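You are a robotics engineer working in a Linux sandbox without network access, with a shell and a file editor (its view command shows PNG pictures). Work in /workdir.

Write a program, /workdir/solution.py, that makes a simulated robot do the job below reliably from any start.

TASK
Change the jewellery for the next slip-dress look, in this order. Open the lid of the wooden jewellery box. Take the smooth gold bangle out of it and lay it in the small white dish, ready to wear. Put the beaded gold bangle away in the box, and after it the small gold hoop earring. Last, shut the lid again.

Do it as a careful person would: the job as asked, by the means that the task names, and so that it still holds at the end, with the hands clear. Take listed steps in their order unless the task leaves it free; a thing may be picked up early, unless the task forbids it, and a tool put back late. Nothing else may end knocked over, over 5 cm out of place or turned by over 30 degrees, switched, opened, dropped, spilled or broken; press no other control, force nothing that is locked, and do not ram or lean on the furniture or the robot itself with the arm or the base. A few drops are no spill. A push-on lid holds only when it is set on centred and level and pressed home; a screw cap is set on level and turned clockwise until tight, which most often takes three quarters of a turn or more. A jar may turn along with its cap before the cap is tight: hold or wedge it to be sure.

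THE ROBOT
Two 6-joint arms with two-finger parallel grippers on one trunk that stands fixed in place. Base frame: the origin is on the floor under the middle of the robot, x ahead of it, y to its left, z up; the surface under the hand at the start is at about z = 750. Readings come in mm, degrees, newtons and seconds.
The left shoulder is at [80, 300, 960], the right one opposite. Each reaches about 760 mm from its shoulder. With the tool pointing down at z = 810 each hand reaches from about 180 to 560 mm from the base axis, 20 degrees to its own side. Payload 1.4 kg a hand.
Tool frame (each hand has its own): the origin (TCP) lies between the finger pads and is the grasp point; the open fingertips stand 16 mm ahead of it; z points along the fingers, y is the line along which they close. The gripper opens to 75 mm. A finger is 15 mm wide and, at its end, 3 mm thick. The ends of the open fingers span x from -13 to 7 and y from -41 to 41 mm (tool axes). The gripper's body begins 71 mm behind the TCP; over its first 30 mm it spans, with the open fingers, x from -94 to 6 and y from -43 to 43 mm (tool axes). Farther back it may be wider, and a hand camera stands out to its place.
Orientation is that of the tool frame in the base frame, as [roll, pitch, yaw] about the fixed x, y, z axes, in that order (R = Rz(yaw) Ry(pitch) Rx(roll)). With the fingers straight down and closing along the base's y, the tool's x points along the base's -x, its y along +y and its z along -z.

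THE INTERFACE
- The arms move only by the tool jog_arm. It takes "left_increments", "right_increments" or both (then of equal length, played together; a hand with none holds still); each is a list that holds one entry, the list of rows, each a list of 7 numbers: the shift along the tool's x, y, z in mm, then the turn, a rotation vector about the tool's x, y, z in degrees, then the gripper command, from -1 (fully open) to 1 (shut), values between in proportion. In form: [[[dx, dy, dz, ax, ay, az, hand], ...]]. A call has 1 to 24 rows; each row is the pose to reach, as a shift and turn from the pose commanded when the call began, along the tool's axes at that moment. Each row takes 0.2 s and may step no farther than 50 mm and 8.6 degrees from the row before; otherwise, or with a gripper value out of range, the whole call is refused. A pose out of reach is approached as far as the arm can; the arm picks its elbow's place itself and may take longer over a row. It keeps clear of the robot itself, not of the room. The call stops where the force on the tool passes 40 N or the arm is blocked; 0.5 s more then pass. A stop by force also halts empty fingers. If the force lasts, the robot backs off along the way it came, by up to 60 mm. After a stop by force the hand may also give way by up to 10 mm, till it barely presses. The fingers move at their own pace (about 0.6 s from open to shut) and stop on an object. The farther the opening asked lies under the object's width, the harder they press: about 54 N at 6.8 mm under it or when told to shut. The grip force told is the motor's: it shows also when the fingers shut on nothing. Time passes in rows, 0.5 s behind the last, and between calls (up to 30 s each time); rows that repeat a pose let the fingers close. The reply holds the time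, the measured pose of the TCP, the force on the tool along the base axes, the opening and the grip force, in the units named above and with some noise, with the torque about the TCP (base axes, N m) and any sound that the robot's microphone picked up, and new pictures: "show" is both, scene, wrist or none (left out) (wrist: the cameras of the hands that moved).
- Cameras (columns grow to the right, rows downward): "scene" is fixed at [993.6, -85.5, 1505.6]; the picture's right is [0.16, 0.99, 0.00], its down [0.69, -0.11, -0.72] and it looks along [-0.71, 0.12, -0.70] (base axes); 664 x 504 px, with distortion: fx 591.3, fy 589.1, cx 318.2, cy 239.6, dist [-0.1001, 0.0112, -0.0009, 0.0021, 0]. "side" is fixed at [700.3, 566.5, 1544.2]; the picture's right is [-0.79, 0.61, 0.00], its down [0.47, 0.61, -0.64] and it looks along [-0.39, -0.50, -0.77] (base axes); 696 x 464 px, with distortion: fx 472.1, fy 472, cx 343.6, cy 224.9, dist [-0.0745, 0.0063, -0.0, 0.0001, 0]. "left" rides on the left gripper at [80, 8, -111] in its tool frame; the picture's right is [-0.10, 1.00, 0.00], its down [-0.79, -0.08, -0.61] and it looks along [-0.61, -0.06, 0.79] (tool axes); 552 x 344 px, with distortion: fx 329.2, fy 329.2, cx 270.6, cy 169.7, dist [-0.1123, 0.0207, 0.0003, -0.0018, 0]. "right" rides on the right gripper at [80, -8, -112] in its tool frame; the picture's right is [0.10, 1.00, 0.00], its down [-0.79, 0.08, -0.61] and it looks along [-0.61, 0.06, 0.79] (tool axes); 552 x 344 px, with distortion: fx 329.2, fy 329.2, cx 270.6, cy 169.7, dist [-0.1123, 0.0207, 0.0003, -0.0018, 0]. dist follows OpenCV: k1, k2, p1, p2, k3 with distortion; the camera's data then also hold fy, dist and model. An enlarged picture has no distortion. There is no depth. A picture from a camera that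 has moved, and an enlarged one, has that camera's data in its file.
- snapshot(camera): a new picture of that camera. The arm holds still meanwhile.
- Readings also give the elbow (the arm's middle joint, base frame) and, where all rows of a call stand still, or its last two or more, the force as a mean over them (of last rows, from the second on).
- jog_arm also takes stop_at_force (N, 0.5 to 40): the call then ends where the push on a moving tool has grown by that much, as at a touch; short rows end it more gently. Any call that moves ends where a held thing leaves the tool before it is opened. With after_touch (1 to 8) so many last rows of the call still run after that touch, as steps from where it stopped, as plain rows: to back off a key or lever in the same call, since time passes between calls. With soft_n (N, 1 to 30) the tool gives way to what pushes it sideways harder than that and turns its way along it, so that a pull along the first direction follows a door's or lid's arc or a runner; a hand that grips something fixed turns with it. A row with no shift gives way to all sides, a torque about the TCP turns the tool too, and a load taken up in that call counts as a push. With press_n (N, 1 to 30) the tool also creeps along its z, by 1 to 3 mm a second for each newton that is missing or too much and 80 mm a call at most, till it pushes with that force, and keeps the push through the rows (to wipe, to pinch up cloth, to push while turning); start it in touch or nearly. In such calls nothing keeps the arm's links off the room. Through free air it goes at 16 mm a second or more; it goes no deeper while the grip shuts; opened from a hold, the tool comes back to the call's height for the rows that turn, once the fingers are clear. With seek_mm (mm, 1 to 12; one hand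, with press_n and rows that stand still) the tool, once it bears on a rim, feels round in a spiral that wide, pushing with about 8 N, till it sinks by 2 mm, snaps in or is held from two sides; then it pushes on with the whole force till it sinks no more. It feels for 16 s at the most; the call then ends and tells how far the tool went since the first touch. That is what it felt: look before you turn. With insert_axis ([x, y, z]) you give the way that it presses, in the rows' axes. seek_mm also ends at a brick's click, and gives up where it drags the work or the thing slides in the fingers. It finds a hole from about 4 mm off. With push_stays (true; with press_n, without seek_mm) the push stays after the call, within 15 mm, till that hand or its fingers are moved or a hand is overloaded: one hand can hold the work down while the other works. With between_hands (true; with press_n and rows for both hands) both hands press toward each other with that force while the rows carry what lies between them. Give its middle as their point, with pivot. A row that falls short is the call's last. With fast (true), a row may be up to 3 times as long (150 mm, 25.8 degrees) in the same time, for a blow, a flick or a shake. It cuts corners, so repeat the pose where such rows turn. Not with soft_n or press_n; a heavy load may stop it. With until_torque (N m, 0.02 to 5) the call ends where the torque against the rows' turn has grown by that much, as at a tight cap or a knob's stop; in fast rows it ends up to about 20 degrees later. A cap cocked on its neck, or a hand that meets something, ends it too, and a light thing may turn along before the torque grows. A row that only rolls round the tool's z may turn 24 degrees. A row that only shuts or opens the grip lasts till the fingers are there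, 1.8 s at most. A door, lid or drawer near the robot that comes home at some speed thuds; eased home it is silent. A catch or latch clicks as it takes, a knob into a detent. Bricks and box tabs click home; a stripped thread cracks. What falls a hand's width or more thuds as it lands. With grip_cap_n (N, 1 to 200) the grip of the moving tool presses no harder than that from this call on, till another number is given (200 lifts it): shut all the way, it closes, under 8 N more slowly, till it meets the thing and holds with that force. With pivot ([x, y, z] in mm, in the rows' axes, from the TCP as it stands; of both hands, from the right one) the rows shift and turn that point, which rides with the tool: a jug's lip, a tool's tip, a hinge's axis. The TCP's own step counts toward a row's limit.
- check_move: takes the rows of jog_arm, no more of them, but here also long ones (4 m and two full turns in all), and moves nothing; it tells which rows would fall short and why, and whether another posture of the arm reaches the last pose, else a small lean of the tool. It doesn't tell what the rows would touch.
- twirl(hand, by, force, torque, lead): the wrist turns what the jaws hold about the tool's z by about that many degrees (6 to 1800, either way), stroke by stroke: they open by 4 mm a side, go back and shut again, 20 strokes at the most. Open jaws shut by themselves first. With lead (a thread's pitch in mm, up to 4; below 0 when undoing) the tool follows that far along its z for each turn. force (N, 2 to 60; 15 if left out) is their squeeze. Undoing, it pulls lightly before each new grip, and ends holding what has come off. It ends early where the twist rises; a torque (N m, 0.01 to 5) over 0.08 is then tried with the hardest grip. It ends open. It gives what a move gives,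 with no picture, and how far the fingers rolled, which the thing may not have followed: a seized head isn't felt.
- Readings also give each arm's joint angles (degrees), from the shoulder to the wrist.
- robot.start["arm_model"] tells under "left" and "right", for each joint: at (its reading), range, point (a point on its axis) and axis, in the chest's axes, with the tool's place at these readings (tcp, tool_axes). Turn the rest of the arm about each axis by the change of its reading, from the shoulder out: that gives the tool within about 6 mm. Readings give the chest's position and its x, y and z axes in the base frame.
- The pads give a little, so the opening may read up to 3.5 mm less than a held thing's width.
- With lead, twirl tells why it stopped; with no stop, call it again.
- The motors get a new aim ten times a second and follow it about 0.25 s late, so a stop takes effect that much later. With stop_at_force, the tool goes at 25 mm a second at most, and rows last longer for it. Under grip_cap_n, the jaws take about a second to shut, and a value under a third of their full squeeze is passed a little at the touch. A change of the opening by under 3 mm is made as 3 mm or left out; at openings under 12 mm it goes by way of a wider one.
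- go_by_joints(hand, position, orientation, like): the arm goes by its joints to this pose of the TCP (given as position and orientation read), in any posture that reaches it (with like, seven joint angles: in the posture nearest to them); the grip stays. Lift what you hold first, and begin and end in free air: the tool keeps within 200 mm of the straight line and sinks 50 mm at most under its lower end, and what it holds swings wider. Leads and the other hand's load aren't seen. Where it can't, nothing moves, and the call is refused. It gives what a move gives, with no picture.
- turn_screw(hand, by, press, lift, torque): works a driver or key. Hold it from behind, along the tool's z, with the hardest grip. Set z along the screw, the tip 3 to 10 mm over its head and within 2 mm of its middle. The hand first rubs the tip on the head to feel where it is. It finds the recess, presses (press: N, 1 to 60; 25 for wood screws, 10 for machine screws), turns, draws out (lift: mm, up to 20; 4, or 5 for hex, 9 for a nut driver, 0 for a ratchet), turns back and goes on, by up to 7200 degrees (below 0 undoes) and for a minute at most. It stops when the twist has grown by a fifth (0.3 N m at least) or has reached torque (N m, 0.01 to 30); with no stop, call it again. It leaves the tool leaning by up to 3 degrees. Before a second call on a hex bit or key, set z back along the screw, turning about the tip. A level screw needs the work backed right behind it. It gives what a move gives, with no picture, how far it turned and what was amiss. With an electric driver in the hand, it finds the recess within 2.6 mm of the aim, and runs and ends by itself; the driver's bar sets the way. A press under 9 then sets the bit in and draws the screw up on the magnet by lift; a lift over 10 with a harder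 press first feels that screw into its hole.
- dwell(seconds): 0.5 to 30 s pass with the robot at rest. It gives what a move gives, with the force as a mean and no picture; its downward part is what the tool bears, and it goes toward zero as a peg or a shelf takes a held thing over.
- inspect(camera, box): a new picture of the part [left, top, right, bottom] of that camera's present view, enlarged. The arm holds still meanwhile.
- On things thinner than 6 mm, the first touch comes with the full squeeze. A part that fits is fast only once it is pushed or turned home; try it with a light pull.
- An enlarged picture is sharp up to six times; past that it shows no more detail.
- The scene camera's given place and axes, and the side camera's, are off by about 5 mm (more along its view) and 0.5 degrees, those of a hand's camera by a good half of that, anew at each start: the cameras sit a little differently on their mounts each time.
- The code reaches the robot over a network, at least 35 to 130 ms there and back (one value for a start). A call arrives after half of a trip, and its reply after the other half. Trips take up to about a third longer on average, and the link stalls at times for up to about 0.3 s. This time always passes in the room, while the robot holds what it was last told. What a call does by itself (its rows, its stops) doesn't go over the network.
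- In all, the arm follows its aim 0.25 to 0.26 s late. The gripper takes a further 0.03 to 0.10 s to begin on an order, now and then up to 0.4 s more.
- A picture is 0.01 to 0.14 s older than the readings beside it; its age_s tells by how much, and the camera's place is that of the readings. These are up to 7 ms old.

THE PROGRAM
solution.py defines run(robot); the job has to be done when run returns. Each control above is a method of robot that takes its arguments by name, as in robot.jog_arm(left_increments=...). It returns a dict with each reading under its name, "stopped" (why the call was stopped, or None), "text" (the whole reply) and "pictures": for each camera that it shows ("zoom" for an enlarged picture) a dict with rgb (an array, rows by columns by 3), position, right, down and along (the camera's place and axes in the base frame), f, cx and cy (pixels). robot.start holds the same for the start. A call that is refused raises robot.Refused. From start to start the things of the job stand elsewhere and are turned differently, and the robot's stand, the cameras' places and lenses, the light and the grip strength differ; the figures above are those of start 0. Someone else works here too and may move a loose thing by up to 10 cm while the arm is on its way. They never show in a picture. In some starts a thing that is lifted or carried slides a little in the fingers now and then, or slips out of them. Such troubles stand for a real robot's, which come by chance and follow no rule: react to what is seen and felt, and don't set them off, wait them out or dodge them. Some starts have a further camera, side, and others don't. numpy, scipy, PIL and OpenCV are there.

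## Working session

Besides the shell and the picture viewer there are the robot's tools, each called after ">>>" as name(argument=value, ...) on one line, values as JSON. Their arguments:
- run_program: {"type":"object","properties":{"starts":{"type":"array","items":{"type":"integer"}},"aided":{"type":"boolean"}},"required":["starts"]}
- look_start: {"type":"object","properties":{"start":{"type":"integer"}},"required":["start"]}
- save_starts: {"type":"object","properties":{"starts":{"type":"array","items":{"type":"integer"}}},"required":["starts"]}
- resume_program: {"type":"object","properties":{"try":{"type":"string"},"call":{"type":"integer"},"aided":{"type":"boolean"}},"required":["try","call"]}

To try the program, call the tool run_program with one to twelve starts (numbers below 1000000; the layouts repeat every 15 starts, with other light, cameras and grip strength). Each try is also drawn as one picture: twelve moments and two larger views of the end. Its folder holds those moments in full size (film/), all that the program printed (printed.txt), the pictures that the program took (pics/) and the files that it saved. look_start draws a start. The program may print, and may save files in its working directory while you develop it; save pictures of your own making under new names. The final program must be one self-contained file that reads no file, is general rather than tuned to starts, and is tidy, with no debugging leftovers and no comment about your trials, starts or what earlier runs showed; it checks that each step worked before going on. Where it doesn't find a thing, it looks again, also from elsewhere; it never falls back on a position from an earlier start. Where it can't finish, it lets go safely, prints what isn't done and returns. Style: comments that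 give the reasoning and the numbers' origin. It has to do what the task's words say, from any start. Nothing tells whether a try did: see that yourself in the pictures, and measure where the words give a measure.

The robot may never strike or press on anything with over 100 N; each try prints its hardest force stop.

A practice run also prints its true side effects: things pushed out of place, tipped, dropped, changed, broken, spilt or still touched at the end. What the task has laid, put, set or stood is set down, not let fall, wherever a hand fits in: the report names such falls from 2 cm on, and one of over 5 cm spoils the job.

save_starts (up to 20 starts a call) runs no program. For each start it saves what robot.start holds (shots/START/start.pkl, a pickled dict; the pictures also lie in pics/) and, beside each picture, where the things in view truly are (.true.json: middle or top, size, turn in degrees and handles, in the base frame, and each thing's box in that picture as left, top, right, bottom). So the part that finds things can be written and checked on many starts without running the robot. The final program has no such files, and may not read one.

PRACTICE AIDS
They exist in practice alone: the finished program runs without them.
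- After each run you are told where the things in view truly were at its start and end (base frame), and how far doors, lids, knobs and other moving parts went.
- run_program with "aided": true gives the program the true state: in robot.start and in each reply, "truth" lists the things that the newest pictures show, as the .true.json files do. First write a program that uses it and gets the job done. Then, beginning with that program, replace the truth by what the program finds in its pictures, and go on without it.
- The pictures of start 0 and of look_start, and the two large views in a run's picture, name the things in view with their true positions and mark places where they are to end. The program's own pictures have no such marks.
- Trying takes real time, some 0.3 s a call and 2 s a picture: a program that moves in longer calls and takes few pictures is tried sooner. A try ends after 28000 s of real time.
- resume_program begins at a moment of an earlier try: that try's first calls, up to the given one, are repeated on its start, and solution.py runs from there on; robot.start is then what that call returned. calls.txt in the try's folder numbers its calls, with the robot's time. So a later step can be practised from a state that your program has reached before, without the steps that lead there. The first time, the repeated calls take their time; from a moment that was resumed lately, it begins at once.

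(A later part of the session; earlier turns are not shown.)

```bash
cd /workdir && cat dev/mont.py; cat dev/p3_*.py
```

```text
import sys,cv2,numpy as np,os
def mont(files,out='/tmp/m.png',nc=3,w=552):
    ims=[]
    for f in files:
        im=cv2.imread(f) if isinstance(f,str) else f
        if im.shape[1]!=w: im=cv2.resize(im,(w,int(im.shape[0]*w/im.shape[1])),interpolation=cv2.INTER_AREA if im.shape[1]>w else cv2.INTER_CUBIC)
        if isinstance(f,str): cv2.putText(im,os.path.basename(f)[:-4],(5,15),0,.5,(0,255,0),1)
        ims.append(im)
    rows=[]
    for k in range(0,len(ims),nc):
        r=ims[k:k+nc];H=max(i.shape[0] for i in r)
        r=[np.pad(i,((0,H-i.shape[0]),(0,0),(0,0))) for i in r]+[np.zeros((H,w,3),np.uint8)]*(nc-len(r))
        rows.append(np.hstack(r))
    cv2.imwrite(out,np.vstack(rows))
if __name__=='__main__':
    a=sys.argv[1:];nc=3;w=552
    if a[0].isdigit(): nc=int(a.pop(0))
    if a[0].isdigit(): w=int(a.pop(0))
    mont(a,nc=nc,w=w)


# ---------------------------------------------------------------------------------------------
# The jewellery and the dish: outlines of known size, slid over the picture of a plane
# ---------------------------------------------------------------------------------------------

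Ring = namedtuple("Ring", "name radius wire")  # radii of the hoop's middle line and of its wire
# Where a thing lies, how well it matches (-1 to 1), how much of it shows, and how it is turned.
# tilt points to the low end of a ring that leans on something, and is as long as its angle.
Find = namedtuple("Find", "at score seen yaw tilt", defaults=[0, 0, 0, np.zeros(3)])
SMOOTH = Ring("smooth bangle", 31.0, 3.0)
BEADED = Ring("beaded bangle", 33.0, 5.0)
EARRING = Ring("earring", 15.8, 2.2)
DISH_AXES, DISH_RIM = np.array([52.5, 45.0]), 17.0
SPOKES = np.array([heading(a) for a in range(0, 360, 10)])


def ring_points(ring, frame):
    """Points round the outside of a ring that lies in a frame's xy plane."""
    return apply(frame, np.vstack([SPOKES * (ring.radius + ring.wire) + sign * ring.wire * UP
                                   for sign in (-1, 1)]))


def read_at(view, image, points):
    """The image's values at points in the room; NaN where they are out of sight."""
    pixels, eye = view.project(points), view.T[:3, 3]
    values = sample(image, pixels)
    values[~view.inside(pixels) | (sample(view.hidden, pixels) > 0)
           | (first_hit(view.blocks, eye, points - eye, grown=True) < 1)] = np.nan
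    return values


def flatten(view, image, plane, half, step):
    """The image as seen on a square grid in a plane."""
    line = np.arange(-half, half + step / 2, step)
    grid = apply(plane, np.stack(np.broadcast_arrays(line[:, None], line, 0), -1))
    blur = 0.4 * step * view.f[0] / np.linalg.norm(plane[:3, 3] - view.T[:3, 3])
    return grid, read_at(view, cv2.GaussianBlur(image, (0, 0), max(blur, 0.6)), grid)


def slide(flat, margin, offsets):
    """For each offset (in grid steps), the values at that offset from every inner grid point."""
    n = len(flat) - 2 * margin
    return np.array([flat[i:i + n, j:j + n]
                     for i, j in np.round(offsets[:, :2]).astype(int) + margin])


def best_place(grid, margin, votes, avoid):
    """Votes (-1 to 1, NaN if unseen) of the points of an outline, for each of its places."""
    total, places = np.nansum(votes, 0), grid[margin:-margin, margin:-margin]
    for point in avoid:
        total[np.linalg.norm((places - point)[..., :2], axis=-1) < 20] = -len(votes)
    i, j = np.unravel_index(total.argmax(), total.shape)
    seen = np.isfinite(votes[:, i, j]).sum()
    return places[i, j], total[i, j] / max(seen, 1), seen / len(votes), (i, j)


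def match_ring(view, ring, plane, half, step, avoid=()):
    """The best place for a ring within half mm of the plane's origin. Gold has more green over
    blue than the table, the dish or the wood, so the wire must top both of its sides in that."""
    a = view.rgb.astype(np.float32)
    ray = apply(inv(plane), view.T[:3, 3])
    # Seen at a slant, the wire covers a wider strip of the plane.
    wide = np.hypot(1, SPOKES @ ray / ray[2])[:, None].clip(1, 2.5)
    blur = max(step, 1.5 * np.linalg.norm(ray) / view.f[0], 1.5)
    side, half_wire = (ring.wire + blur) * wide, 0.45 * ring.wire * wide
    margin = int((ring.radius + side.max()) / step) + 1
    grid, flat = flatten(view, a[..., 1] - a[..., 2], plane, (margin + half // step) * step, step)
    inner, *wire, outer = (slide(flat, margin, SPOKES * (ring.radius + d) / step)
                           for d in (-side, -half_wire, 0, half_wire, side))
    ridge = sum(wire) / 3 - np.maximum(inner, outer)
    votes = np.maximum(ridge / (np.abs(ridge) + 8), -0.3)  # 8 grey levels: clear of the grain
    at, score, seen, (i, j) = best_place(grid, margin, votes, avoid)
    # The earring is open over 70 degrees: that is the stretch with the least gold.
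    arc = uniform_filter1d(np.nan_to_num(ridge[:, i, j], nan=15), 7, mode="wrap")
    return Find(at, score, seen, 10.0 * arc.argmin())


def ring_frame(ring, find):
    """The frame of a ring that is found: as if laid flat, then propped up about its low end."""
    low = find.at + ring.radius * find.tilt / max(np.linalg.norm(find.tilt), 1)
    return about(low, np.cross(UP, find.tilt)) @ pose(find.at)


def match_leaning(view, ring, flat):
    """A ring that has slipped may lean on the dish, the box or another ring. Gives such a find if
    it matches clearly better than the flat one."""
    eye, finds = view.T[:3, 3], [(flat.score * flat.seen, flat)]

    def at_height(point, z):  # along the line of sight
        return eye + (point - eye) * (z - eye[2]) / (point[2] - eye[2])

    for angle, way in product((12, 22, 35, 50), SPOKES[::3]):
        frame = ring_frame(ring, flat._replace(tilt=angle * way))
        plane = pose(at_height(flat.at, frame[2, 3]), frame[:3, :3])
        find = match_ring(view, ring, plane, 12, 1.2)
        at = flat.at + at_height(find.at, frame[2, 3]) - frame[:3, 3]
        finds.append((find.score * min(find.seen, flat.seen) - 0.06 - angle / 600,
                      find._replace(at=at, tilt=angle * way)))
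    return max(finds, key=lambda pair: pair[0])[1]


def ring_scores(view, ring, frames):
    """How well a ring matches the view in each of many frames, at any slant."""
    a = cv2.GaussianBlur(view.rgb, (0, 0), 1).astype(np.float32)
    out = SPOKES @ frames[:, :3, :3].transpose(0, 2, 1)
    wire = frames[:, None, :3, 3] + ring.radius * out
    across = np.cross(np.cross(frames[:, None, :3, 2], out), wire - view.T[:3, 3])
    across /= np.linalg.norm(across, axis=-1, keepdims=True)
    on, beside = (np.mean([read_at(view, a[..., 1] - a[..., 2], wire + d * across) for d in ds], 0)
                  for ds in (np.array([-0.6, 0, 0.6]) * ring.wire, (-ring.wire - 2, ring.wire + 2)))
    votes = np.maximum((on - beside) / (np.abs(on - beside) + 15), -0.3)
    return np.nansum(votes, 1) / np.maximum(np.isfinite(votes).sum(1), len(SPOKES) / 2)


def match_propped(view, ring, box):
    """The best place for a ring that has fallen against a wall of the box, inside or outside."""
    finds = []
    for yaw, side, angle in product((0, 90, 180, 270), (-1, 1), range(30, 81, 4)):
        floor, (cos, sin, _) = BOX_FLOOR * (side < 0), heading(angle)
        # How far its low end is from the wall: its top touches that, or it lies on the rim.
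        foot = min(2 * ring.radius * cos + ring.wire,
                   ((BOX_RIM - floor - ring.wire) * cos + ring.wire) / sin)
        wall, length = np.roll(INSIDE + 6 * (side > 0), yaw // 90)
        frame = box @ pose(R=turn([0, 0, yaw]))
        for y in np.arange(ring.radius - length, length - ring.radius, 2.0):
            at = [wall + side * (foot - ring.radius), y, floor + ring.wire]
            finds.append(Find(apply(frame, at), tilt=side * angle * frame[:3, 0]))
    scores = ring_scores(view, ring, np.array([ring_frame(ring, find) for find in finds]))
    return finds[scores.argmax()]._replace(score=scores.max())


def ripple(view, frame):
    """By how many per cent the brightness along a bangle swings in step with 18 beads."""
    angles = np.arange(0, 360, 2)
    circles = apply(frame, np.multiply.outer(np.arange(29, 38, 2), [heading(a) for a in angles]))
    light = 100 * np.log(read_at(view, view.rgb.mean(-1) + 20, circles))
    change = np.nan_to_num(light - np.roll(light, 5, axis=1)) / 2  # over half a bead
    power = (np.abs(np.fft.rfft(change)[:, 17:20]) ** 2).sum(1).mean()
    return 2 * np.sqrt(power) / max(np.isfinite(light).sum(1).mean(), 1)


def match_dish(view, middle, half, step, avoid=()):
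    """The best place and turn for the dish. It is white on pale grey, so only its rim tells:
    outside it is darker or bluer, and inside it is smooth and nearly colourless."""
    a = view.rgb.astype(np.float32) + 10
    plane = pose([middle[0], middle[1], TABLE + DISH_RIM])
    blur = max(1.2 * step, 1.5 * np.linalg.norm(plane[:3, 3] - view.T[:3, 3]) / view.f[0], 2.0)
    margin = int((DISH_AXES[0] + blur) / step) + 1
    size = (margin + half // step) * step
    grid, light = flatten(view, 100 * np.log(a.mean(-1)), plane, size, step)  # in per cent
    tint = flatten(view, 100 * (a[..., 0] - a[..., 2]) / a.mean(-1), plane, size, step)[1]
    finds = []
    for yaw in range(0, 180, 15):
        R = turn([0, 0, yaw])[:2, :2]
        rim, out = SPOKES[:, :2] * DISH_AXES @ R.T, SPOKES[:, :2] @ R.T
        (l0, l1, l2), (t0, t1, t2) = ([slide(flat, margin, (rim + d * blur * out) / step)
                                       for d in (-2.6, -0.8, 1)] for flat in (light, tint))
        edge = np.maximum(l1 - l2, 2 * (t1 - t2)) - 0.5 * np.abs(l1 - l0) - 2 * np.abs(t1 - t0) - 2
        votes = edge / (np.abs(edge) + 3)  # 3 per cent: clear of the grain
        votes[np.abs(t0) > 22] = -0.5
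        finds.append(Find(*best_place(grid, margin, votes, avoid)[:3], yaw))
    return max(finds, key=lambda find: find.score * find.seen)


def is_bare(view, spot, radius, table):
    """Whether a disc is all in sight, free of edges, and of the colour that the table has round a
    point known to be on it. Shadows are soft, and change the brightness more than the tint."""
    a = 100 * np.log(cv2.GaussianBlur(view.rgb, (0, 0), 1.2).astype(np.float32) + 20)  # per cent
    disc = np.multiply.outer(np.linspace(0.1, 1, 10), SPOKES)
    here, usual = (np.array([read_at(view, a[..., k], at + size * disc) for k in range(3)])
                   for at, size in ((spot, radius), (table, 50)))
    if np.isnan(here).any() or np.isnan(usual).all():
        return False
    red, green, blue = np.median(here, (1, 2)) - np.nanmedian(usual, (1, 2))
    return (np.abs(np.diff(here[2], 2, axis=0)).max() < 6
            and abs(blue) < 45 and abs(green - blue) < 4 and abs(red - blue) < 10)
```

```bash
cd /workdir && sed -n 1,330p dev/p5_job.py
```

```text
# ---------------------------------------------------------------------------------------------
# The job
# ---------------------------------------------------------------------------------------------

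DISH = "dish"
# The point of the lid's tab that is gripped (box frame). The fingertips reach 11 mm past it, which
# leaves them 4 mm from the lid.
TAB = np.array([-75.0, 0.0, 54.0])
TAB_WIDTH = 30.0
PADS = np.array([1.0, 0.0, 11.0])  # the middle of the pads' last 10 mm (tool frame)
# A ring is taken by its wall, one finger inside: the bangles are too wide for the gripper. side
# is +1 or -1: the way along the tool's y from the grip to the ring's middle.
Grasp = namedtuple("Grasp", "hand yaw lean bank side")


def opening_for(ring):
    """9 mm of air on each side of the wire covers the errors of sight and motion."""
    return 2 * ring.wire + 18


def outward(grasp):
    """The way from the ring's middle to the gripped wall."""
    return heading(grasp.yaw - 90 * grasp.side)


def flat_on(ring, lean):
    """Whether all of a finger's 15 mm end gets down to about the middle of the wire. If not, only
    its corner pinches."""
    return 15 * np.sin(np.radians(lean)) < 1.25 * ring.wire


def grasp_pose(ring, middle, grasp):
    """The fingertips level with the ring's underside, their pinch abreast of its middle."""
    back = 7.0 if flat_on(ring, grasp.lean) else 3.0
    tip = middle + ring.radius * outward(grasp) - back * heading(grasp.yaw) - ring.wire * UP
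    return tool_at(tip, attitude(grasp.yaw, grasp.lean, grasp.bank), TIP)


def is_steep(find):
    """Propped up by more than the dish's rim or another ring would do."""
    return np.linalg.norm(find.tilt) > 28


def in_box(hand, point, margin=0.0):
    return (np.abs(apply(inv(hand.box), point)[:2]) < INSIDE - margin).all()


def apart(a, b):
    return np.linalg.norm(a[:2] - b[:2])


def hover_over(hand, T):
    """Straight above a pose, with the fingertips over the box's rim or 40 mm over the table."""
    tip = apply(T, TIP)
    return raised(T, max(0, TABLE + (BOX_RIM + 22 if in_box(hand, tip) else 40) - tip[2]))


def cross_rays(sights, height):
    """The point nearest to the lines of sight (eye, point, error in mm), about at a height."""
    A = np.outer(UP, UP) / 3.0 ** 2  # the calibration knows heights to about 3 mm
    b = A @ UP * height
    for eye, point, error in sights:
        d = point - eye
        across = (np.eye(3) - np.outer(d, d) / (d @ d)) / error ** 2
        A, b = A + across, b + across @ eye
    return np.linalg.solve(A, b)


class Job:
    def __init__(self, robot):
        self.robot = robot
        self.hands = [Hand(robot, side) for side in ("left", "right")]
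        self.cameras = [name for name in ("scene", "side") if name in robot.start["pictures"]]
        self.busy = None  # the hand that is out over the table
        self.known = {}  # where each thing was last seen
        self.upset = False  # whether a step has had to be tried again

    def try_again(self, setback):
        log("SETBACK", setback)  # DEV
        print("Trying again:", setback)
        self.upset = True

    # --- sharing the table between the arms

    def use(self, hand):
        """One arm works at a time; the other waits at home."""
        if self.busy not in (None, hand):
            self.busy.travel(self.busy.home)
        self.busy = hand
        return hand

    def nearest_first(self, point):
        return sorted(self.hands, key=lambda hand: apart(hand.points[0], point))

    def preferring(self, hand, point):
        return sorted(self.nearest_first(point), key=lambda each: each is not hand)

    def see_box(self, hand, view, lids=()):
        """Measure the box again; it is light and slides. The other arm learns of the change."""
        before = hand.state[:4].copy()
        hand.doubt_box(2, 1, 2)
        seen = hand.see_box(view, lids)
        log("   box", seen, hand.state[:4], hand.state[:4] - before, getattr(view, "fit", [0])[:3], TRUTH("jewellery box lid")["now"])  # DEV
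        for other in self.hands:
            if other is not hand:
                other.state[:4] += hand.state[:4] - before
                other.doubt_box(2, 1, 2)
        return seen

    def fixed_views(self):
        self.use(None)
        for name in self.cameras:
            yield View(self.robot.snapshot(camera=name)["pictures"][name])

    def go_and_look(self, hand, target, distance, yaws, leans, bank=0.0, above=10.0, see=()):
        """Look at a point from the first attitude that is in reach and clear of the box, and from
        which the box hides none of the points in see. None if there is no such attitude."""
        for lean, yaw, farther in product(leans, yaws, (0, 40, 80)):
            T = hand.aim(target, attitude(yaw, lean, bank), distance + farther, above)
            eye = (T @ hand.mount)[:3, 3]
            if apply(T, TIP)[2] < TABLE + 55 or hand.room(T) < 18:
                continue
            if len(see) and (first_hit(hand.obstacles, eye, see - eye) < 1).mean() > 0.15:
                continue
            if hand.reaches(T):
                self.use(hand).travel(T)
                return hand.look()
        return None

    # --- the box and its lid

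    def box_views(self):
        """Pictures that may show the box: the fixed cameras', then the hands' from high up."""
        yield from self.fixed_views()
        for hand in self.hands:
            target = np.array([470, 0.2 * hand.points[0, 1], TABLE])
            view = self.go_and_look(hand, target, 420, [hand.bearing(target)], range(0, 40, 5))
            if view:
                yield view

    def find_box(self):
        for view in self.box_views():
            place, match = spot_box(view, 0)
            if match > 1.3:
                return place
        raise Trouble("the box is nowhere to be seen")

    def calibrate(self, hand):
        """The readings are off by millimetres and degrees, far too much for an earring. The shut
        box has a known size and stands on the table, so views of it from several sides calibrate
        the arm, and place the box as that arm has to reach it."""
        inward = -np.sign(hand.points[0, 1])
        # The views disagree if the box is moved between them; glare alone costs up to a fifth.
        for swing, enough in ((0, 0.85), (-15, 0.8), (15, 0.75)):
            place, target = hand.state[BOX], apply(hand.box, [0, 0, 30])
            views = [self.go_and_look(hand, target, distance,
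                                      [hand.bearing(target) + inward * yaw + swing],
                                      range(lean, lean + 30, 4), inward * bank)
                     for yaw, lean, bank, distance in [(0, 0, 0, 330), (35, -10, 0, 300),
                                                       (30, 15, 12, 300), (-30, 10, -12, 290),
                                                       (-45, -5, 8, 320), (-10, 30, 0, 290)]]
            views = [view for view in views if view]
            share = hand.calibrate(views) if len(views) > 2 else 0
            log("cal", hand.side, "%.2f" % share, hand.tries, hand.mount_shift, hand.state[:10], ["%.2f" % v.fit[0] for v in views if hasattr(v, "fit")])  # DEV
            if share > enough:
                return
            hand.forget(place)
            hand.state[BOX] = self.find_box()
        raise Trouble("the %s hand's camera doesn't make out the box" % hand.side)

    def get_ready(self):
        first, second = self.hands
        first.state[BOX] = second.state[BOX] = self.find_box()
        self.calibrate(first)
        second.state[BOX] = first.state[BOX]
        self.calibrate(second)
        # The arms' errors explain up to 40 mm between their measures; more, and it was moved.
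        if apart(first.state, second.state) > 40:
            first.state[BOX] = second.state[BOX]
            first.doubt_box(20, 5, 0)

    def measure_lid(self, hand):
        """The lid's angle, from a slanting view that shows it against the table."""
        inward = -np.sign(hand.points[0, 1])
        for slant, distance in [(45, 350), (20, 400), (65, 380), (0, 460), (35, 480), (45, 350)]:
            before = hand.state[BOX]
            view = self.go_and_look(hand, apply(hand.box, [10, 0, 55]), distance,
                                    [before[2] + inward * slant], range(0, 40, 5), above=4)
            hand.doubt_box(0, 0, 5)
            if view and self.see_box(hand, view, lids=range(0, 106, 15)):
                if apart(hand.state, before) < 10:
                    return hand.lid
                hand.doubt_box(8, 3, 0)  # it has been moved: a second view makes sure
        raise Trouble("the box is out of sight")

    def tab_pose(self, hand, angle, lean, clear=False):
        """The pose that grips the tab, or that is drawn back clear of it."""
        return tool_at(apply(hand.box @ lid_swing(angle), TAB), attitude(hand.state[2], lean),
                       PADS + 34 * clear * UP)

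    def swing_lid(self, hand, goal, lean, wary):
        """Pinch the tab by its sides and lead it round the hinge. The tab turns between the pads,
        so the hand keeps its attitude; leaning forward keeps its body off the open lid."""
        self.use(hand).set_fingers(TAB_WIDTH + 25)
        hand.travel(self.tab_pose(hand, hand.lid, lean, clear=True))
        before = hand.state[:4].copy()
        seen = self.see_box(hand, hand.look())
        if (wary and not seen) or np.abs(hand.state[:4] - before).max() > 10:
            raise Setback("the box isn't seen where it was")
        try:
            T = self.tab_pose(hand, hand.lid, lean)
            hand.settle(T, step=10)
            # 10 N holds the light lid and still lets the tab turn.
            width = hand.set_fingers(0, force=10, rows=8)
            log("tab", width, gap(T, hand.pose))  # DEV
            # A grip that is off by more would jam the lid and drag the box along.
            if abs(width - TAB_WIDTH) < 4 and np.hypot(*gap(T, hand.pose)[[0, 2]]) < 5.5:
                # The last degrees go in small rows, so that the lid comes home without a thud,
                # and one degree too far, which the soft arm turns into a light push.
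                ease = goal + np.sign(hand.lid - goal) * np.array([8, 5, 3, 1.5, 0.5, 0, -1])
                arc = np.linspace(hand.lid, ease[0], int(abs(hand.lid - goal) / 5) + 2)[1:]
                hand.move(*[self.tab_pose(hand, a, lean) for a in np.r_[arc, ease]], step=14)
        finally:
            # However far the hand got, that is about where the lid is now.
            x, _, z = apply(inv(hand.box) @ hand.pose, PADS) - HINGE
            tab = TAB - HINGE
            for each in self.hands:
                each.state[LID] = np.degrees(np.arctan2(z, -x) - np.arctan2(tab[2], -tab[0]))
            log("swung", hand.opening, hand.state[LID])  # DEV
            hand.set_fingers(TAB_WIDTH + 25)
            hand.move(self.tab_pose(hand, hand.lid, lean, clear=True), step=12)

    def lid_hand(self):
        """An arm and a lean that reach the tab all the way round, best with a well bent elbow."""
        hands = self.nearest_first(self.hands[0].box[:3, 3])
        for elbow, hand, lean in product((26, 15), hands, (38, 44, 32, 50, 58)):
            if hand.reaches(*[self.tab_pose(hand, angle, lean, clear)
                              for angle, clear in product((0, 50, LID_OPEN), (0, 1))], elbow=elbow):
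                return hand, lean
        raise Trouble("the lid's tab is out of reach")

    def set_lid(self, goal):
        """Open or shut the lid, and see that it is."""
        for attempt in range(6):
            hand, lean = self.lid_hand()
            try:
                if attempt or not goal:
                    self.free_hand()
                    # Open: past upright, out of the hand's way. Shut: as near as can be seen.
                    if abs(self.measure_lid(hand) - goal) < (10 if goal else 1.2):
                        return
                # The close view is the poorer one: its failing only counts every other time.
                self.swing_lid(hand, goal, lean, wary=attempt % 2 == 0)
            except Setback as setback:
                self.try_again(setback)
        raise Trouble("the lid doesn't follow")

    # --- finding the dish and the rings

    def rest_height(self, hand, thing, point):
        if thing is DISH:
            return TABLE + DISH_RIM
        in_dish = DISH in self.known and apart(self.known[DISH].at, point) < 25
        return TABLE + thing.wire + (BOX_FLOOR if in_box(hand, point) else 6 if in_dish else 0)

    def matches(self, hand, view, thing, near, half):
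        """The places within half mm of a point where a view shows the thing, the best first."""
        avoid = []
        for _ in range(2):
            at = near
            for reach, step in [(half, 3.0 if thing is DISH else 2.0), (6, 0.6)]:
                at = np.r_[at[:2], self.rest_height(hand, thing, at)]
                find = (match_dish(view, at, reach, step, avoid) if thing is DISH else
                        match_ring(view, thing, pose(at), reach, step, avoid))
                at = find.at
            flat, close = find, thing is not DISH and np.linalg.norm(at - view.T[:3, 3]) < 500
            if close:
                find = match_leaning(view, thing, flat)
            log("   match", thing[0], find.at, "%.2f %.2f" % (find.score, find.seen), find.yaw, find.tilt[:2], thing in (SMOOTH, BEADED) and "%.1f" % ripple(view, ring_frame(thing, find)))  # DEV
            # A score is about the share of the outline that is there. Any pale edge may supply a
            # third of a rim; stray gold is rarer.
            enough = 0.38 if thing is DISH else 0.22
            if find.score < enough + 0.08 or find.score * find.seen < enough:
                break
            avoid.append(at)
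            # The bangles are nearly of a size. From close by, the dark gaps between beads make a
            # ripple of 10 per cent or more; grain and glints on a smooth wire make half of that.
            if not close or thing is EARRING or (thing is BEADED) == any(
                    ripple(view, ring_frame(thing, each)) > 7 for each in (flat, find)):
                yield find
        if thing is not DISH and np.linalg.norm(hand.box[:3, 3] - view.T[:3, 3]) < 500:
            find = match_propped(view, thing, hand.box)
            log("   propped", find.at, "%.2f" % find.score, find.tilt[:2])  # DEV
            # An edge of the box may pass for a third of a steep ring, and a row of beads for
            # nearly half of an earring.
            if find.score > (0.5 if thing is EARRING else 0.36):
                yield find

    def guesses(self, thing):
        """Places worth a close look: the last known, then what the fixed cameras show, then the
        inside of the box, then what the hands' cameras show as they go over the table."""
        if thing in self.known:
            yield self.known[thing].at
        hand = self.hands[0]
        others = [find.at for other, find in self.known.items() if other not in (thing, DISH)]
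        for view in self.fixed_views():
            view.blocks = hand.obstacles
            finds = [find for y in (-220, 220) for find in
                     self.matches(hand, view, thing, np.array([450, y, TABLE]), 260)]
            finds.sort(key=lambda find: any(apart(find.at, at) < 40 for at in others) - find.score)
            yield from (find.at for find in finds)
        if thing is not DISH:
            yield apply(hand.box, [0, 0, BOX_FLOOR])
        for y, x in product((150, 330, -150, -330, 0), (360, 540)):
            target = np.array([x, y, TABLE])
            hand = self.nearest_first(target)[0]
            view = self.go_and_look(hand, target, 400, [hand.bearing(target)], range(-10, 40, 5))
            if view:
                yield from (find.at for find in self.matches(hand, view, thing, target, 240))

    def close_view(self, hand, thing, at, failed):
        """See a thing from as nearly above as the arm can: an error in height matters least. Each
        look that has failed turns the next one to another side."""
        yaws = hand.bearing(at) + np.roll([0, 25, -25, 50, -50], -failed)
        outline = at + SPOKES * (DISH_AXES[1] if thing is DISH else thing.radius)
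        view = (self.go_and_look(hand, at, 300 if in_box(hand, at) else 270, yaws,
                                 range(-12, 40, 6), see=outline)
                or self.go_and_look(hand, at, 300, yaws, range(-12, 52, 6)))
```

```bash
cd /workdir && sed -n 330,690p dev/p5_job.py
```

```text
                or self.go_and_look(hand, at, 300, yaws, range(-12, 52, 6)))
        if view and in_box(hand, at):
            self.see_box(hand, view)
        return view

    def find(self, thing, hand=None):
        """Gives the hand that has seen the thing from close by, and its view. The hand that is
        named looks if it can, else the nearer one."""
        for failed, guess in enumerate(self.guesses(thing)):
            for _ in range(3):
                hands = self.preferring(hand, guess)
                guess = np.r_[guess[:2], self.rest_height(hands[0], thing, guess)]
                for seer in hands:
                    view = self.close_view(seer, thing, guess, failed)
                    if view:
                        break
                find = view and next(self.matches(seer, view, thing, guess, 150), None)
                if not find:
                    break
                self.known[thing] = find
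                if apart(find.at, guess) < 35:
                    return seer, view
                guess = find.at
        raise Trouble("the %s is nowhere to be seen" % (thing if thing is DISH else thing.name))

    # --- choosing a grip

    def goal(self, hand, ring):
        """Where the ring's middle is to be when the fingers open."""
        if ring is SMOOTH:  # 5 mm over the dish's sloping bottom, which the outer finger clears
            return np.r_[self.known[DISH].at[:2], TABLE + 11 + ring.wire]
        # Side by side, each toward the arm that brings it.
        x, y = (-3, 25) if ring is BEADED else (-10, -44)
        return apply(hand.box, [x, y, BOX_FLOOR + ring.wire])

    def awkward(self, ring, middle, grasp):
        """How awkward it is to have the ring at middle in this grip; inf if too tight."""
        hand, T = grasp.hand, grasp_pose(ring, middle, grasp)
        room = hand.room(T, between(T, hover_over(hand, T), 0.5), hover_over(hand, T),
                         opening=opening_for(ring))
        if room < 5 or apply(T, HAND_BODY)[:, 2].min() < TABLE + 15:
            return np.inf
        return abs(grasp.yaw - hand.bearing(middle)) / 20 + 60 / min(room, 30)

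    def best_yaw(self, ring, middle, grasp, extra=lambda grasp: 0):
        """The grip at its least awkward yaw that is in reach, and its cost; or (None, inf)."""
        hand = grasp.hand
        grasps = [grasp._replace(yaw=hand.bearing(middle) + yaw) for yaw in range(-75, 76, 15)]
        costs = [self.awkward(ring, middle, each) + extra(each) for each in grasps]
        for i in np.argsort(costs):
            T = grasp_pose(ring, middle, grasps[i])
            if costs[i] < np.inf and hand.reaches(T, hover_over(hand, T)):
                return grasps[i], costs[i]
        return None, np.inf

    def delivery(self, ring, goal, grasp):
        """The same grip as it is best turned at the goal, and its cost. More lean keeps the hand
        off the lid but tips the ring, whose edge may come down 6 mm early at most."""
        most = int(np.degrees(np.arcsin(6 / ring.radius)))
        options = [self.best_yaw(ring, goal, grasp._replace(lean=grasp.lean + more),
                                 lambda grasp, more=more: more / 5)
                   for more in range(0, most + 1, 5)]
        return min(options, key=lambda option: option[1])

    def neighbours(self, ring):
        return [(find.at, DISH_AXES[0] if thing is DISH else thing.radius + thing.wire)
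                for thing, find in self.known.items() if thing is not ring]

    def plan(self, hand, ring, find, goal, missed=(), banks=(0, 9, -9, 18, -18)):
        """A grip that serves both ends, and its cost; (None, inf) if this arm can't do both.
        Small leans pinch best; a bank lifts one fingertip, so it is only for passing the lid."""
        def extra(grasp):
            out = outward(grasp)
            if ring is EARRING and out @ heading(find.yaw) > np.cos(np.radians(75)):
                return np.inf  # too near its gap
            finger = find.at + out * (ring.radius + opening_for(ring) / 2 + 2)
            return (sum(6 for at, size in self.neighbours(ring) if apart(at, finger) < size + 6)
                    + sum(3 for way in missed if out @ way > 0.8)
                    + np.linalg.norm(find.tilt) - out @ find.tilt)  # by its low end, if it leans

        # At 10 and 15 degrees the far part of a finger's end would ride on the upper half of the
        # earring's thin wire and squeeze it out. With more lean, the corner pinches alone.
        leans = [lean for lean in range(0, 46, 5) if ring is not EARRING or lean not in (10, 15)]
        options = [(None, np.inf)]
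        for bank, lean, side in product(banks, leans, (-1, 1)):
            grasp, cost = self.best_yaw(ring, find.at, Grasp(hand, 0, lean, bank, side), extra)
            if grasp:
                cost += self.delivery(ring, goal, grasp)[1] + lean / 8 + abs(bank) / 3
                if ring is EARRING and not flat_on(ring, lean):
                    cost += 4  # it may swivel on the corner
                if cost < np.inf:
                    options.append((grasp, cost))
            if sum(cost < 20 for _, cost in options) > 5 or len(options) > 16:
                break
        log("plan", hand.side, ring.name, [("%.1f" % c, round(g.yaw), *g[2:]) for g, c in options[1:]])  # DEV
        return min(options, key=lambda option: option[1])

    def is_handy(self, ring, find, limit):
        """Whether an arm can take the ring from there to its goal, the lid being open, at less
        than this cost. In the open a grip costs about 10; at full stretch, about 18."""
        for hand in self.nearest_first(find.at):
            lid, hand.state[LID] = hand.lid, LID_OPEN
            cost = self.plan(hand, ring, find, self.goal(hand, ring), banks=[0])[1]
            hand.state[LID] = lid
            if cost < limit:
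                return True
        return False

    def stopover(self, seer, view, ring, missed):
        """A grip, and a bare spot on the table at which the ring is handy: one close by, but
        rather within 420 mm of an arm's foot, where the fingers can stand upright."""
        find, views = self.known[ring], [view, *self.fixed_views()]
        spots = [np.r_[(find.at + distance * way)[:2], TABLE + ring.wire]
                 for distance, way in product((60, 110, 170, 240, 320), SPOKES[::3])]
        spots.sort(key=lambda spot: apart(spot, find.at) + 2 * max(
            420, min(apart(spot, hand.points[0]) for hand in self.hands)))
        for spot in spots:
            if (not in_box(seer, spot, -ring.radius - 35)
                    and all(apart(at, spot) > size + ring.radius + 25
                            for at, size in self.neighbours(ring))
                    and any(is_bare(each, spot, ring.radius + 25, find.at) for each in views)
                    and self.is_handy(ring, Find(spot, yaw=find.yaw), 16)):
                for hand in self.preferring(seer, find.at):
                    grasp = self.plan(hand, ring, find, spot, missed)[0]
                    if grasp:
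                        return grasp, spot
        return None, None

    def choose(self, seer, view, ring, missed):
        """A grip, and None or, where neither arm can go all the way, a stopover."""
        find, plans = self.known[ring], []
        for hand in self.preferring(seer, find.at):
            plans.append(self.plan(hand, ring, find, self.goal(hand, ring), missed))
            if plans[0][1] < 25:
                break
        grasp = min(plans, key=lambda plan: plan[1])[0]
        return (grasp, None) if grasp else self.stopover(seer, view, ring, missed)

    # --- moving a ring

    def pick(self, ring, grasp, eye):
        """True if the ring, last seen from eye, is lifted."""
        hand, middle = grasp.hand, self.known[ring].at
        self.use(hand).set_fingers(opening_for(ring))
        hover = hover_over(hand, grasp_pose(ring, middle, grasp))
        hand.travel(pose(-20 * heading(grasp.yaw)) @ hover)
        # A last look shows that it is still there, and crossing the two looks gives its height.
        view, frame = hand.look(), ring_frame(ring, self.known[ring])
        find, centre = match_ring(view, ring, frame, 14, 0.6), frame[:3, 3]
        log("  hover", find.at - centre, "%.2f %.2f" % (find.score, find.seen))  # DEV
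        tells = find.seen > 0.35 and not is_steep(self.known[ring])
        if tells and find.score < 0.17:
            raise Setback("the %s isn't where it was" % ring.name)
        if tells and find.score > 0.45:
            sights = [(eye, centre, 1.5), (view.T[:3, 3], find.at, 0.7)]
            middle = middle + cross_rays(sights, centre[2]) - centre
        T = grasp_pose(ring, middle, grasp)
        hand.move(hover_over(hand, T))
        hand.settle(raised(T, 2 * ring.wire + 8))
        # The arm is soft: aiming 6 mm too low lays the fingertips on the surface with about 2 N.
        hand.move(raised(T, -6), step=4)
        if grasp.bank:  # the lower fingertip rises as the fingers close: follow it down
            hand.set_fingers(13)
            hand.move(raised(T, -3), step=4)
        log("  down", middle - self.known[ring].at, gap(T, hand.pose), TRUTH(ring))  # DEV
        width = hand.set_fingers(0, force=20, rows=7)
        log("  width", width, gap(T, hand.pose), TRUTH(ring))  # DEV
        if not 0.8 * ring.wire < width < 3.2 * ring.wire:  # nothing, or more than the one wire
            return False
        # The pads squeeze the wire about 1.5 mm toward their ends.
        pinch = pose(middle + ring.radius * outward(grasp) - 1.5 * UP,
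                     turn([0, 0, grasp.yaw + 90 - 90 * grasp.side]))
        hand.held = Held(ring, inv(T) @ pinch, T)
        hand.move(raised(T, 10), hover_over(hand, T), step=12)
        log("  lifted", hand.opening, TRUTH(ring))  # DEV
        return True

    def see_goal(self, ring, grasp, wary):
        """The dish or the box may have been moved meanwhile: look, keeping the ring low. The ring
        spoils the view, so a failure to see the place only counts if wary."""
        hand = grasp.hand
        for farther in (0, 80, 30):
            goal = self.goal(hand, ring)
            there = self.delivery(ring, goal, grasp)[0] or grasp
            target, distance = (goal, 230) if ring is SMOOTH else (apply(hand.box, [0, 0, 25]), 280)
            yaws, leans = [there.yaw, hand.bearing(goal)], range(there.lean, there.lean + 31, 5)
            view = self.go_and_look(hand, target, distance + farther, yaws, leans, there.bank, 13)
            if view is None:
                continue
            hand.see_held(view)
            if ring is SMOOTH:
                seen = next(self.matches(hand, view, DISH, goal, 150), None)
                self.known[DISH] = seen or self.known[DISH]
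            else:
                seen = self.see_box(hand, view)
            if seen and apart(self.goal(hand, ring), goal) < 15:
                return
        if wary:
            raise Setback("the place for the %s isn't where it was" % ring.name)

    def lay_down(self, hand, T):
        """Lower the ring to a pose and let go of it."""
        ring, frame = hand.held.ring, hand.held.frame
        hand.travel(hover_over(hand, T))
        hand.settle(hover_over(hand, T))
        hand.move(raised(T, 10), step=14)
        if hand.pose[2, 3] > T[2, 3] + 22:
            raise Setback("something is in the way of the %s" % ring.name)
        try:
            hand.settle(T, step=4)
        except Setback:  # a stop this low only means that the ring has touched down
            if not hand.held or hand.pose[2, 3] > T[2, 3] + 6:
                raise
        log("  placed", gap(T, hand.pose), hand.opening, TRUTH(ring))  # DEV
        hand.held = None
        self.known[ring] = Find((T @ frame)[:3, 3])
        hand.set_fingers(max(hand.opening + 7, 13))
        hand.move(raised(T, 12), hover_over(hand, T), step=12)
        log("  released", TRUTH(ring))  # DEV

    def place(self, ring, grasp, goal):
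        hand = grasp.hand
        grasp = self.delivery(ring, goal, grasp)[0]
        if grasp is None:
            raise Setback("the place for the %s is out of reach" % ring.name)
        T = grasp_pose(ring, goal, grasp)
        self.lay_down(hand, pose((goal - (T @ hand.held.frame)[:3, 3]) * [1, 1, 0]) @ T)

    def free_hand(self):
        """Leave the working hand open and off the table; what it holds goes back where it was."""
        hand = self.busy
        if hand is None:
            return
        if hand.held:
            hand.move(hover_over(hand, hand.pose), step=12)
            self.lay_down(hand, hand.held.taken_at)
        if hover_over(hand, hand.pose)[2, 3] > hand.pose[2, 3] + 8:
            hand.set_fingers(hand.opening + 12)
            hand.move(hover_over(hand, hand.pose), step=12)
        if hand.grip > -1:
            hand.set_fingers(FULL_OPENING)

    def off_place(self, hand, view, ring):
        """How many mm too far out the ring lies; 0 or less if it is in its place."""
        at = self.known[ring].at
        if ring is not EARRING and is_steep(self.known[ring]):
            return np.inf
        if ring is not SMOOTH:
            return (np.abs(apply(inv(hand.box), at)[:2]) + ring.radius - INSIDE).max() - 2
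        if in_box(hand, at):
            return np.inf
        view.ring = ring_points(ring, ring_frame(ring, self.known[ring]))
        dish = next(self.matches(hand, hand.place_view(view), DISH, at, 30), None)
        if dish:
            self.known[DISH] = dish
        else:
            self.find(DISH, hand)
        # The dish's rim is 11 to 18 mm from the outside of a bangle in its middle.
        return apart(at, self.known[DISH].at) - 13

    def put(self, ring, laid=False):
        """Bring a ring to its place and see it lie there. One that slips out, or isn't where it
        was, is looked for and taken again. One that was laid before may lie 7 mm farther aside."""
        missed, lifts, hand, slack = [], 0, None, 7 * laid
        unsure = True  # of where the dish or the box stands
        for _ in range(9):
            try:
                self.free_hand()
                if ring is SMOOTH and unsure:
                    hand = self.find(DISH)[0]
                    self.known.setdefault(ring, Find(apply(hand.box, [0, 0, BOX_FLOOR])))
                elif unsure and lifts:
                    self.measure_lid(hand)
                unsure = False
                seer, view = self.find(ring, hand)
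                off = self.off_place(seer, view, ring)
                log("off", off)  # DEV
                if laid and off <= slack:
                    return
                # One that has fallen into its place or lies a little aside is set down anew, but
                # left in peace where it can't be gripped.
                grasp, spot = self.choose(seer, view, ring, missed)
                if off < 7 and (grasp is None or len(missed) >= 2):
                    return
                if grasp is None:
                    raise Trouble("neither hand can take the %s" % ring.name)
                hand, laid = grasp.hand, False
                if hand is seer:  # otherwise that arm has to see it for itself first
                    missed.append(outward(grasp))
                    if self.pick(ring, grasp, view.T[:3, 3]):
                        missed, lifts = [], lifts + 1
                        if spot is None:
                            self.see_goal(ring, grasp, wary=lifts % 2 == 1)
                        self.place(ring, grasp, self.goal(hand, ring) if spot is None else spot)
                        laid = True
            except Setback as setback:
                self.try_again(setback)
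                unsure = bool(self.busy and self.busy.held)
        raise Trouble("the %s won't go into its place" % ring.name)

    def check_bangles(self):
        """What has slipped or been fetched again may have struck a bangle that was already laid."""
        if self.upset:
            self.put(SMOOTH, laid=True)
            self.put(BEADED, laid=True)

    def make_room(self):
        """The open lid would shield a ring that lies close beside it: move that one off first."""
        for ring in (EARRING, BEADED):
            missed, hand = [], None
            for _ in range(5):
                try:
                    self.free_hand()
                    seer, view = self.find(ring, hand)
                    if self.is_handy(ring, self.known[ring], 22):
                        break
                    self.find(DISH)
                    grasp, spot = self.stopover(seer, view, ring, missed)
                    if grasp is None:
                        break
                    hand = grasp.hand
                    if hand is seer:
                        missed.append(outward(grasp))
                        if self.pick(ring, grasp, view.T[:3, 3]):
                            self.place(ring, grasp, spot)
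                except Setback as setback:
                    self.try_again(setback)
        self.free_hand()

    def finish(self):
        """Empty the hands and take them home; a slip on the way needs a second go."""
        for _ in range(3):
            try:
                self.free_hand()
                return self.use(None)
            except (Trouble, self.robot.Refused) as trouble:
                print("Not home yet:", trouble)


def run(robot):
    job = Job(robot)
    steps = [("find the box", job.get_ready),
             ("find the jewellery", job.make_room),
             ("open the lid", lambda: job.set_lid(LID_OPEN)),
             ("lay the smooth bangle in the dish", lambda: job.put(SMOOTH)),
             ("put the beaded bangle in the box", lambda: job.put(BEADED)),
             ("put the earring in the box", lambda: job.put(EARRING)),
             ("check the bangles", job.check_bangles),
             ("shut the lid", lambda: job.set_lid(0))]
    for done, (_, step) in enumerate(steps):
        try:
            step()
        except (Trouble, robot.Refused) as trouble:
            log("TROUBLE", trouble)  # DEV
            print("Not done, as %s: %s." % (trouble, "; ".join(name for name, _ in steps[done:])))
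            break
    job.finish()
```

```bash
cd /workdir/runs/036_start25502/pics && python ../../../dev/mont.py 3 480 081_scene.png 082_side.png 086_left.png 108_left.png 111_left.png 137_left.png 160_left.png 164_left.png 175_left.png 178_left.png 180_scene.png 184_left.png
```

```text
(no output)
```

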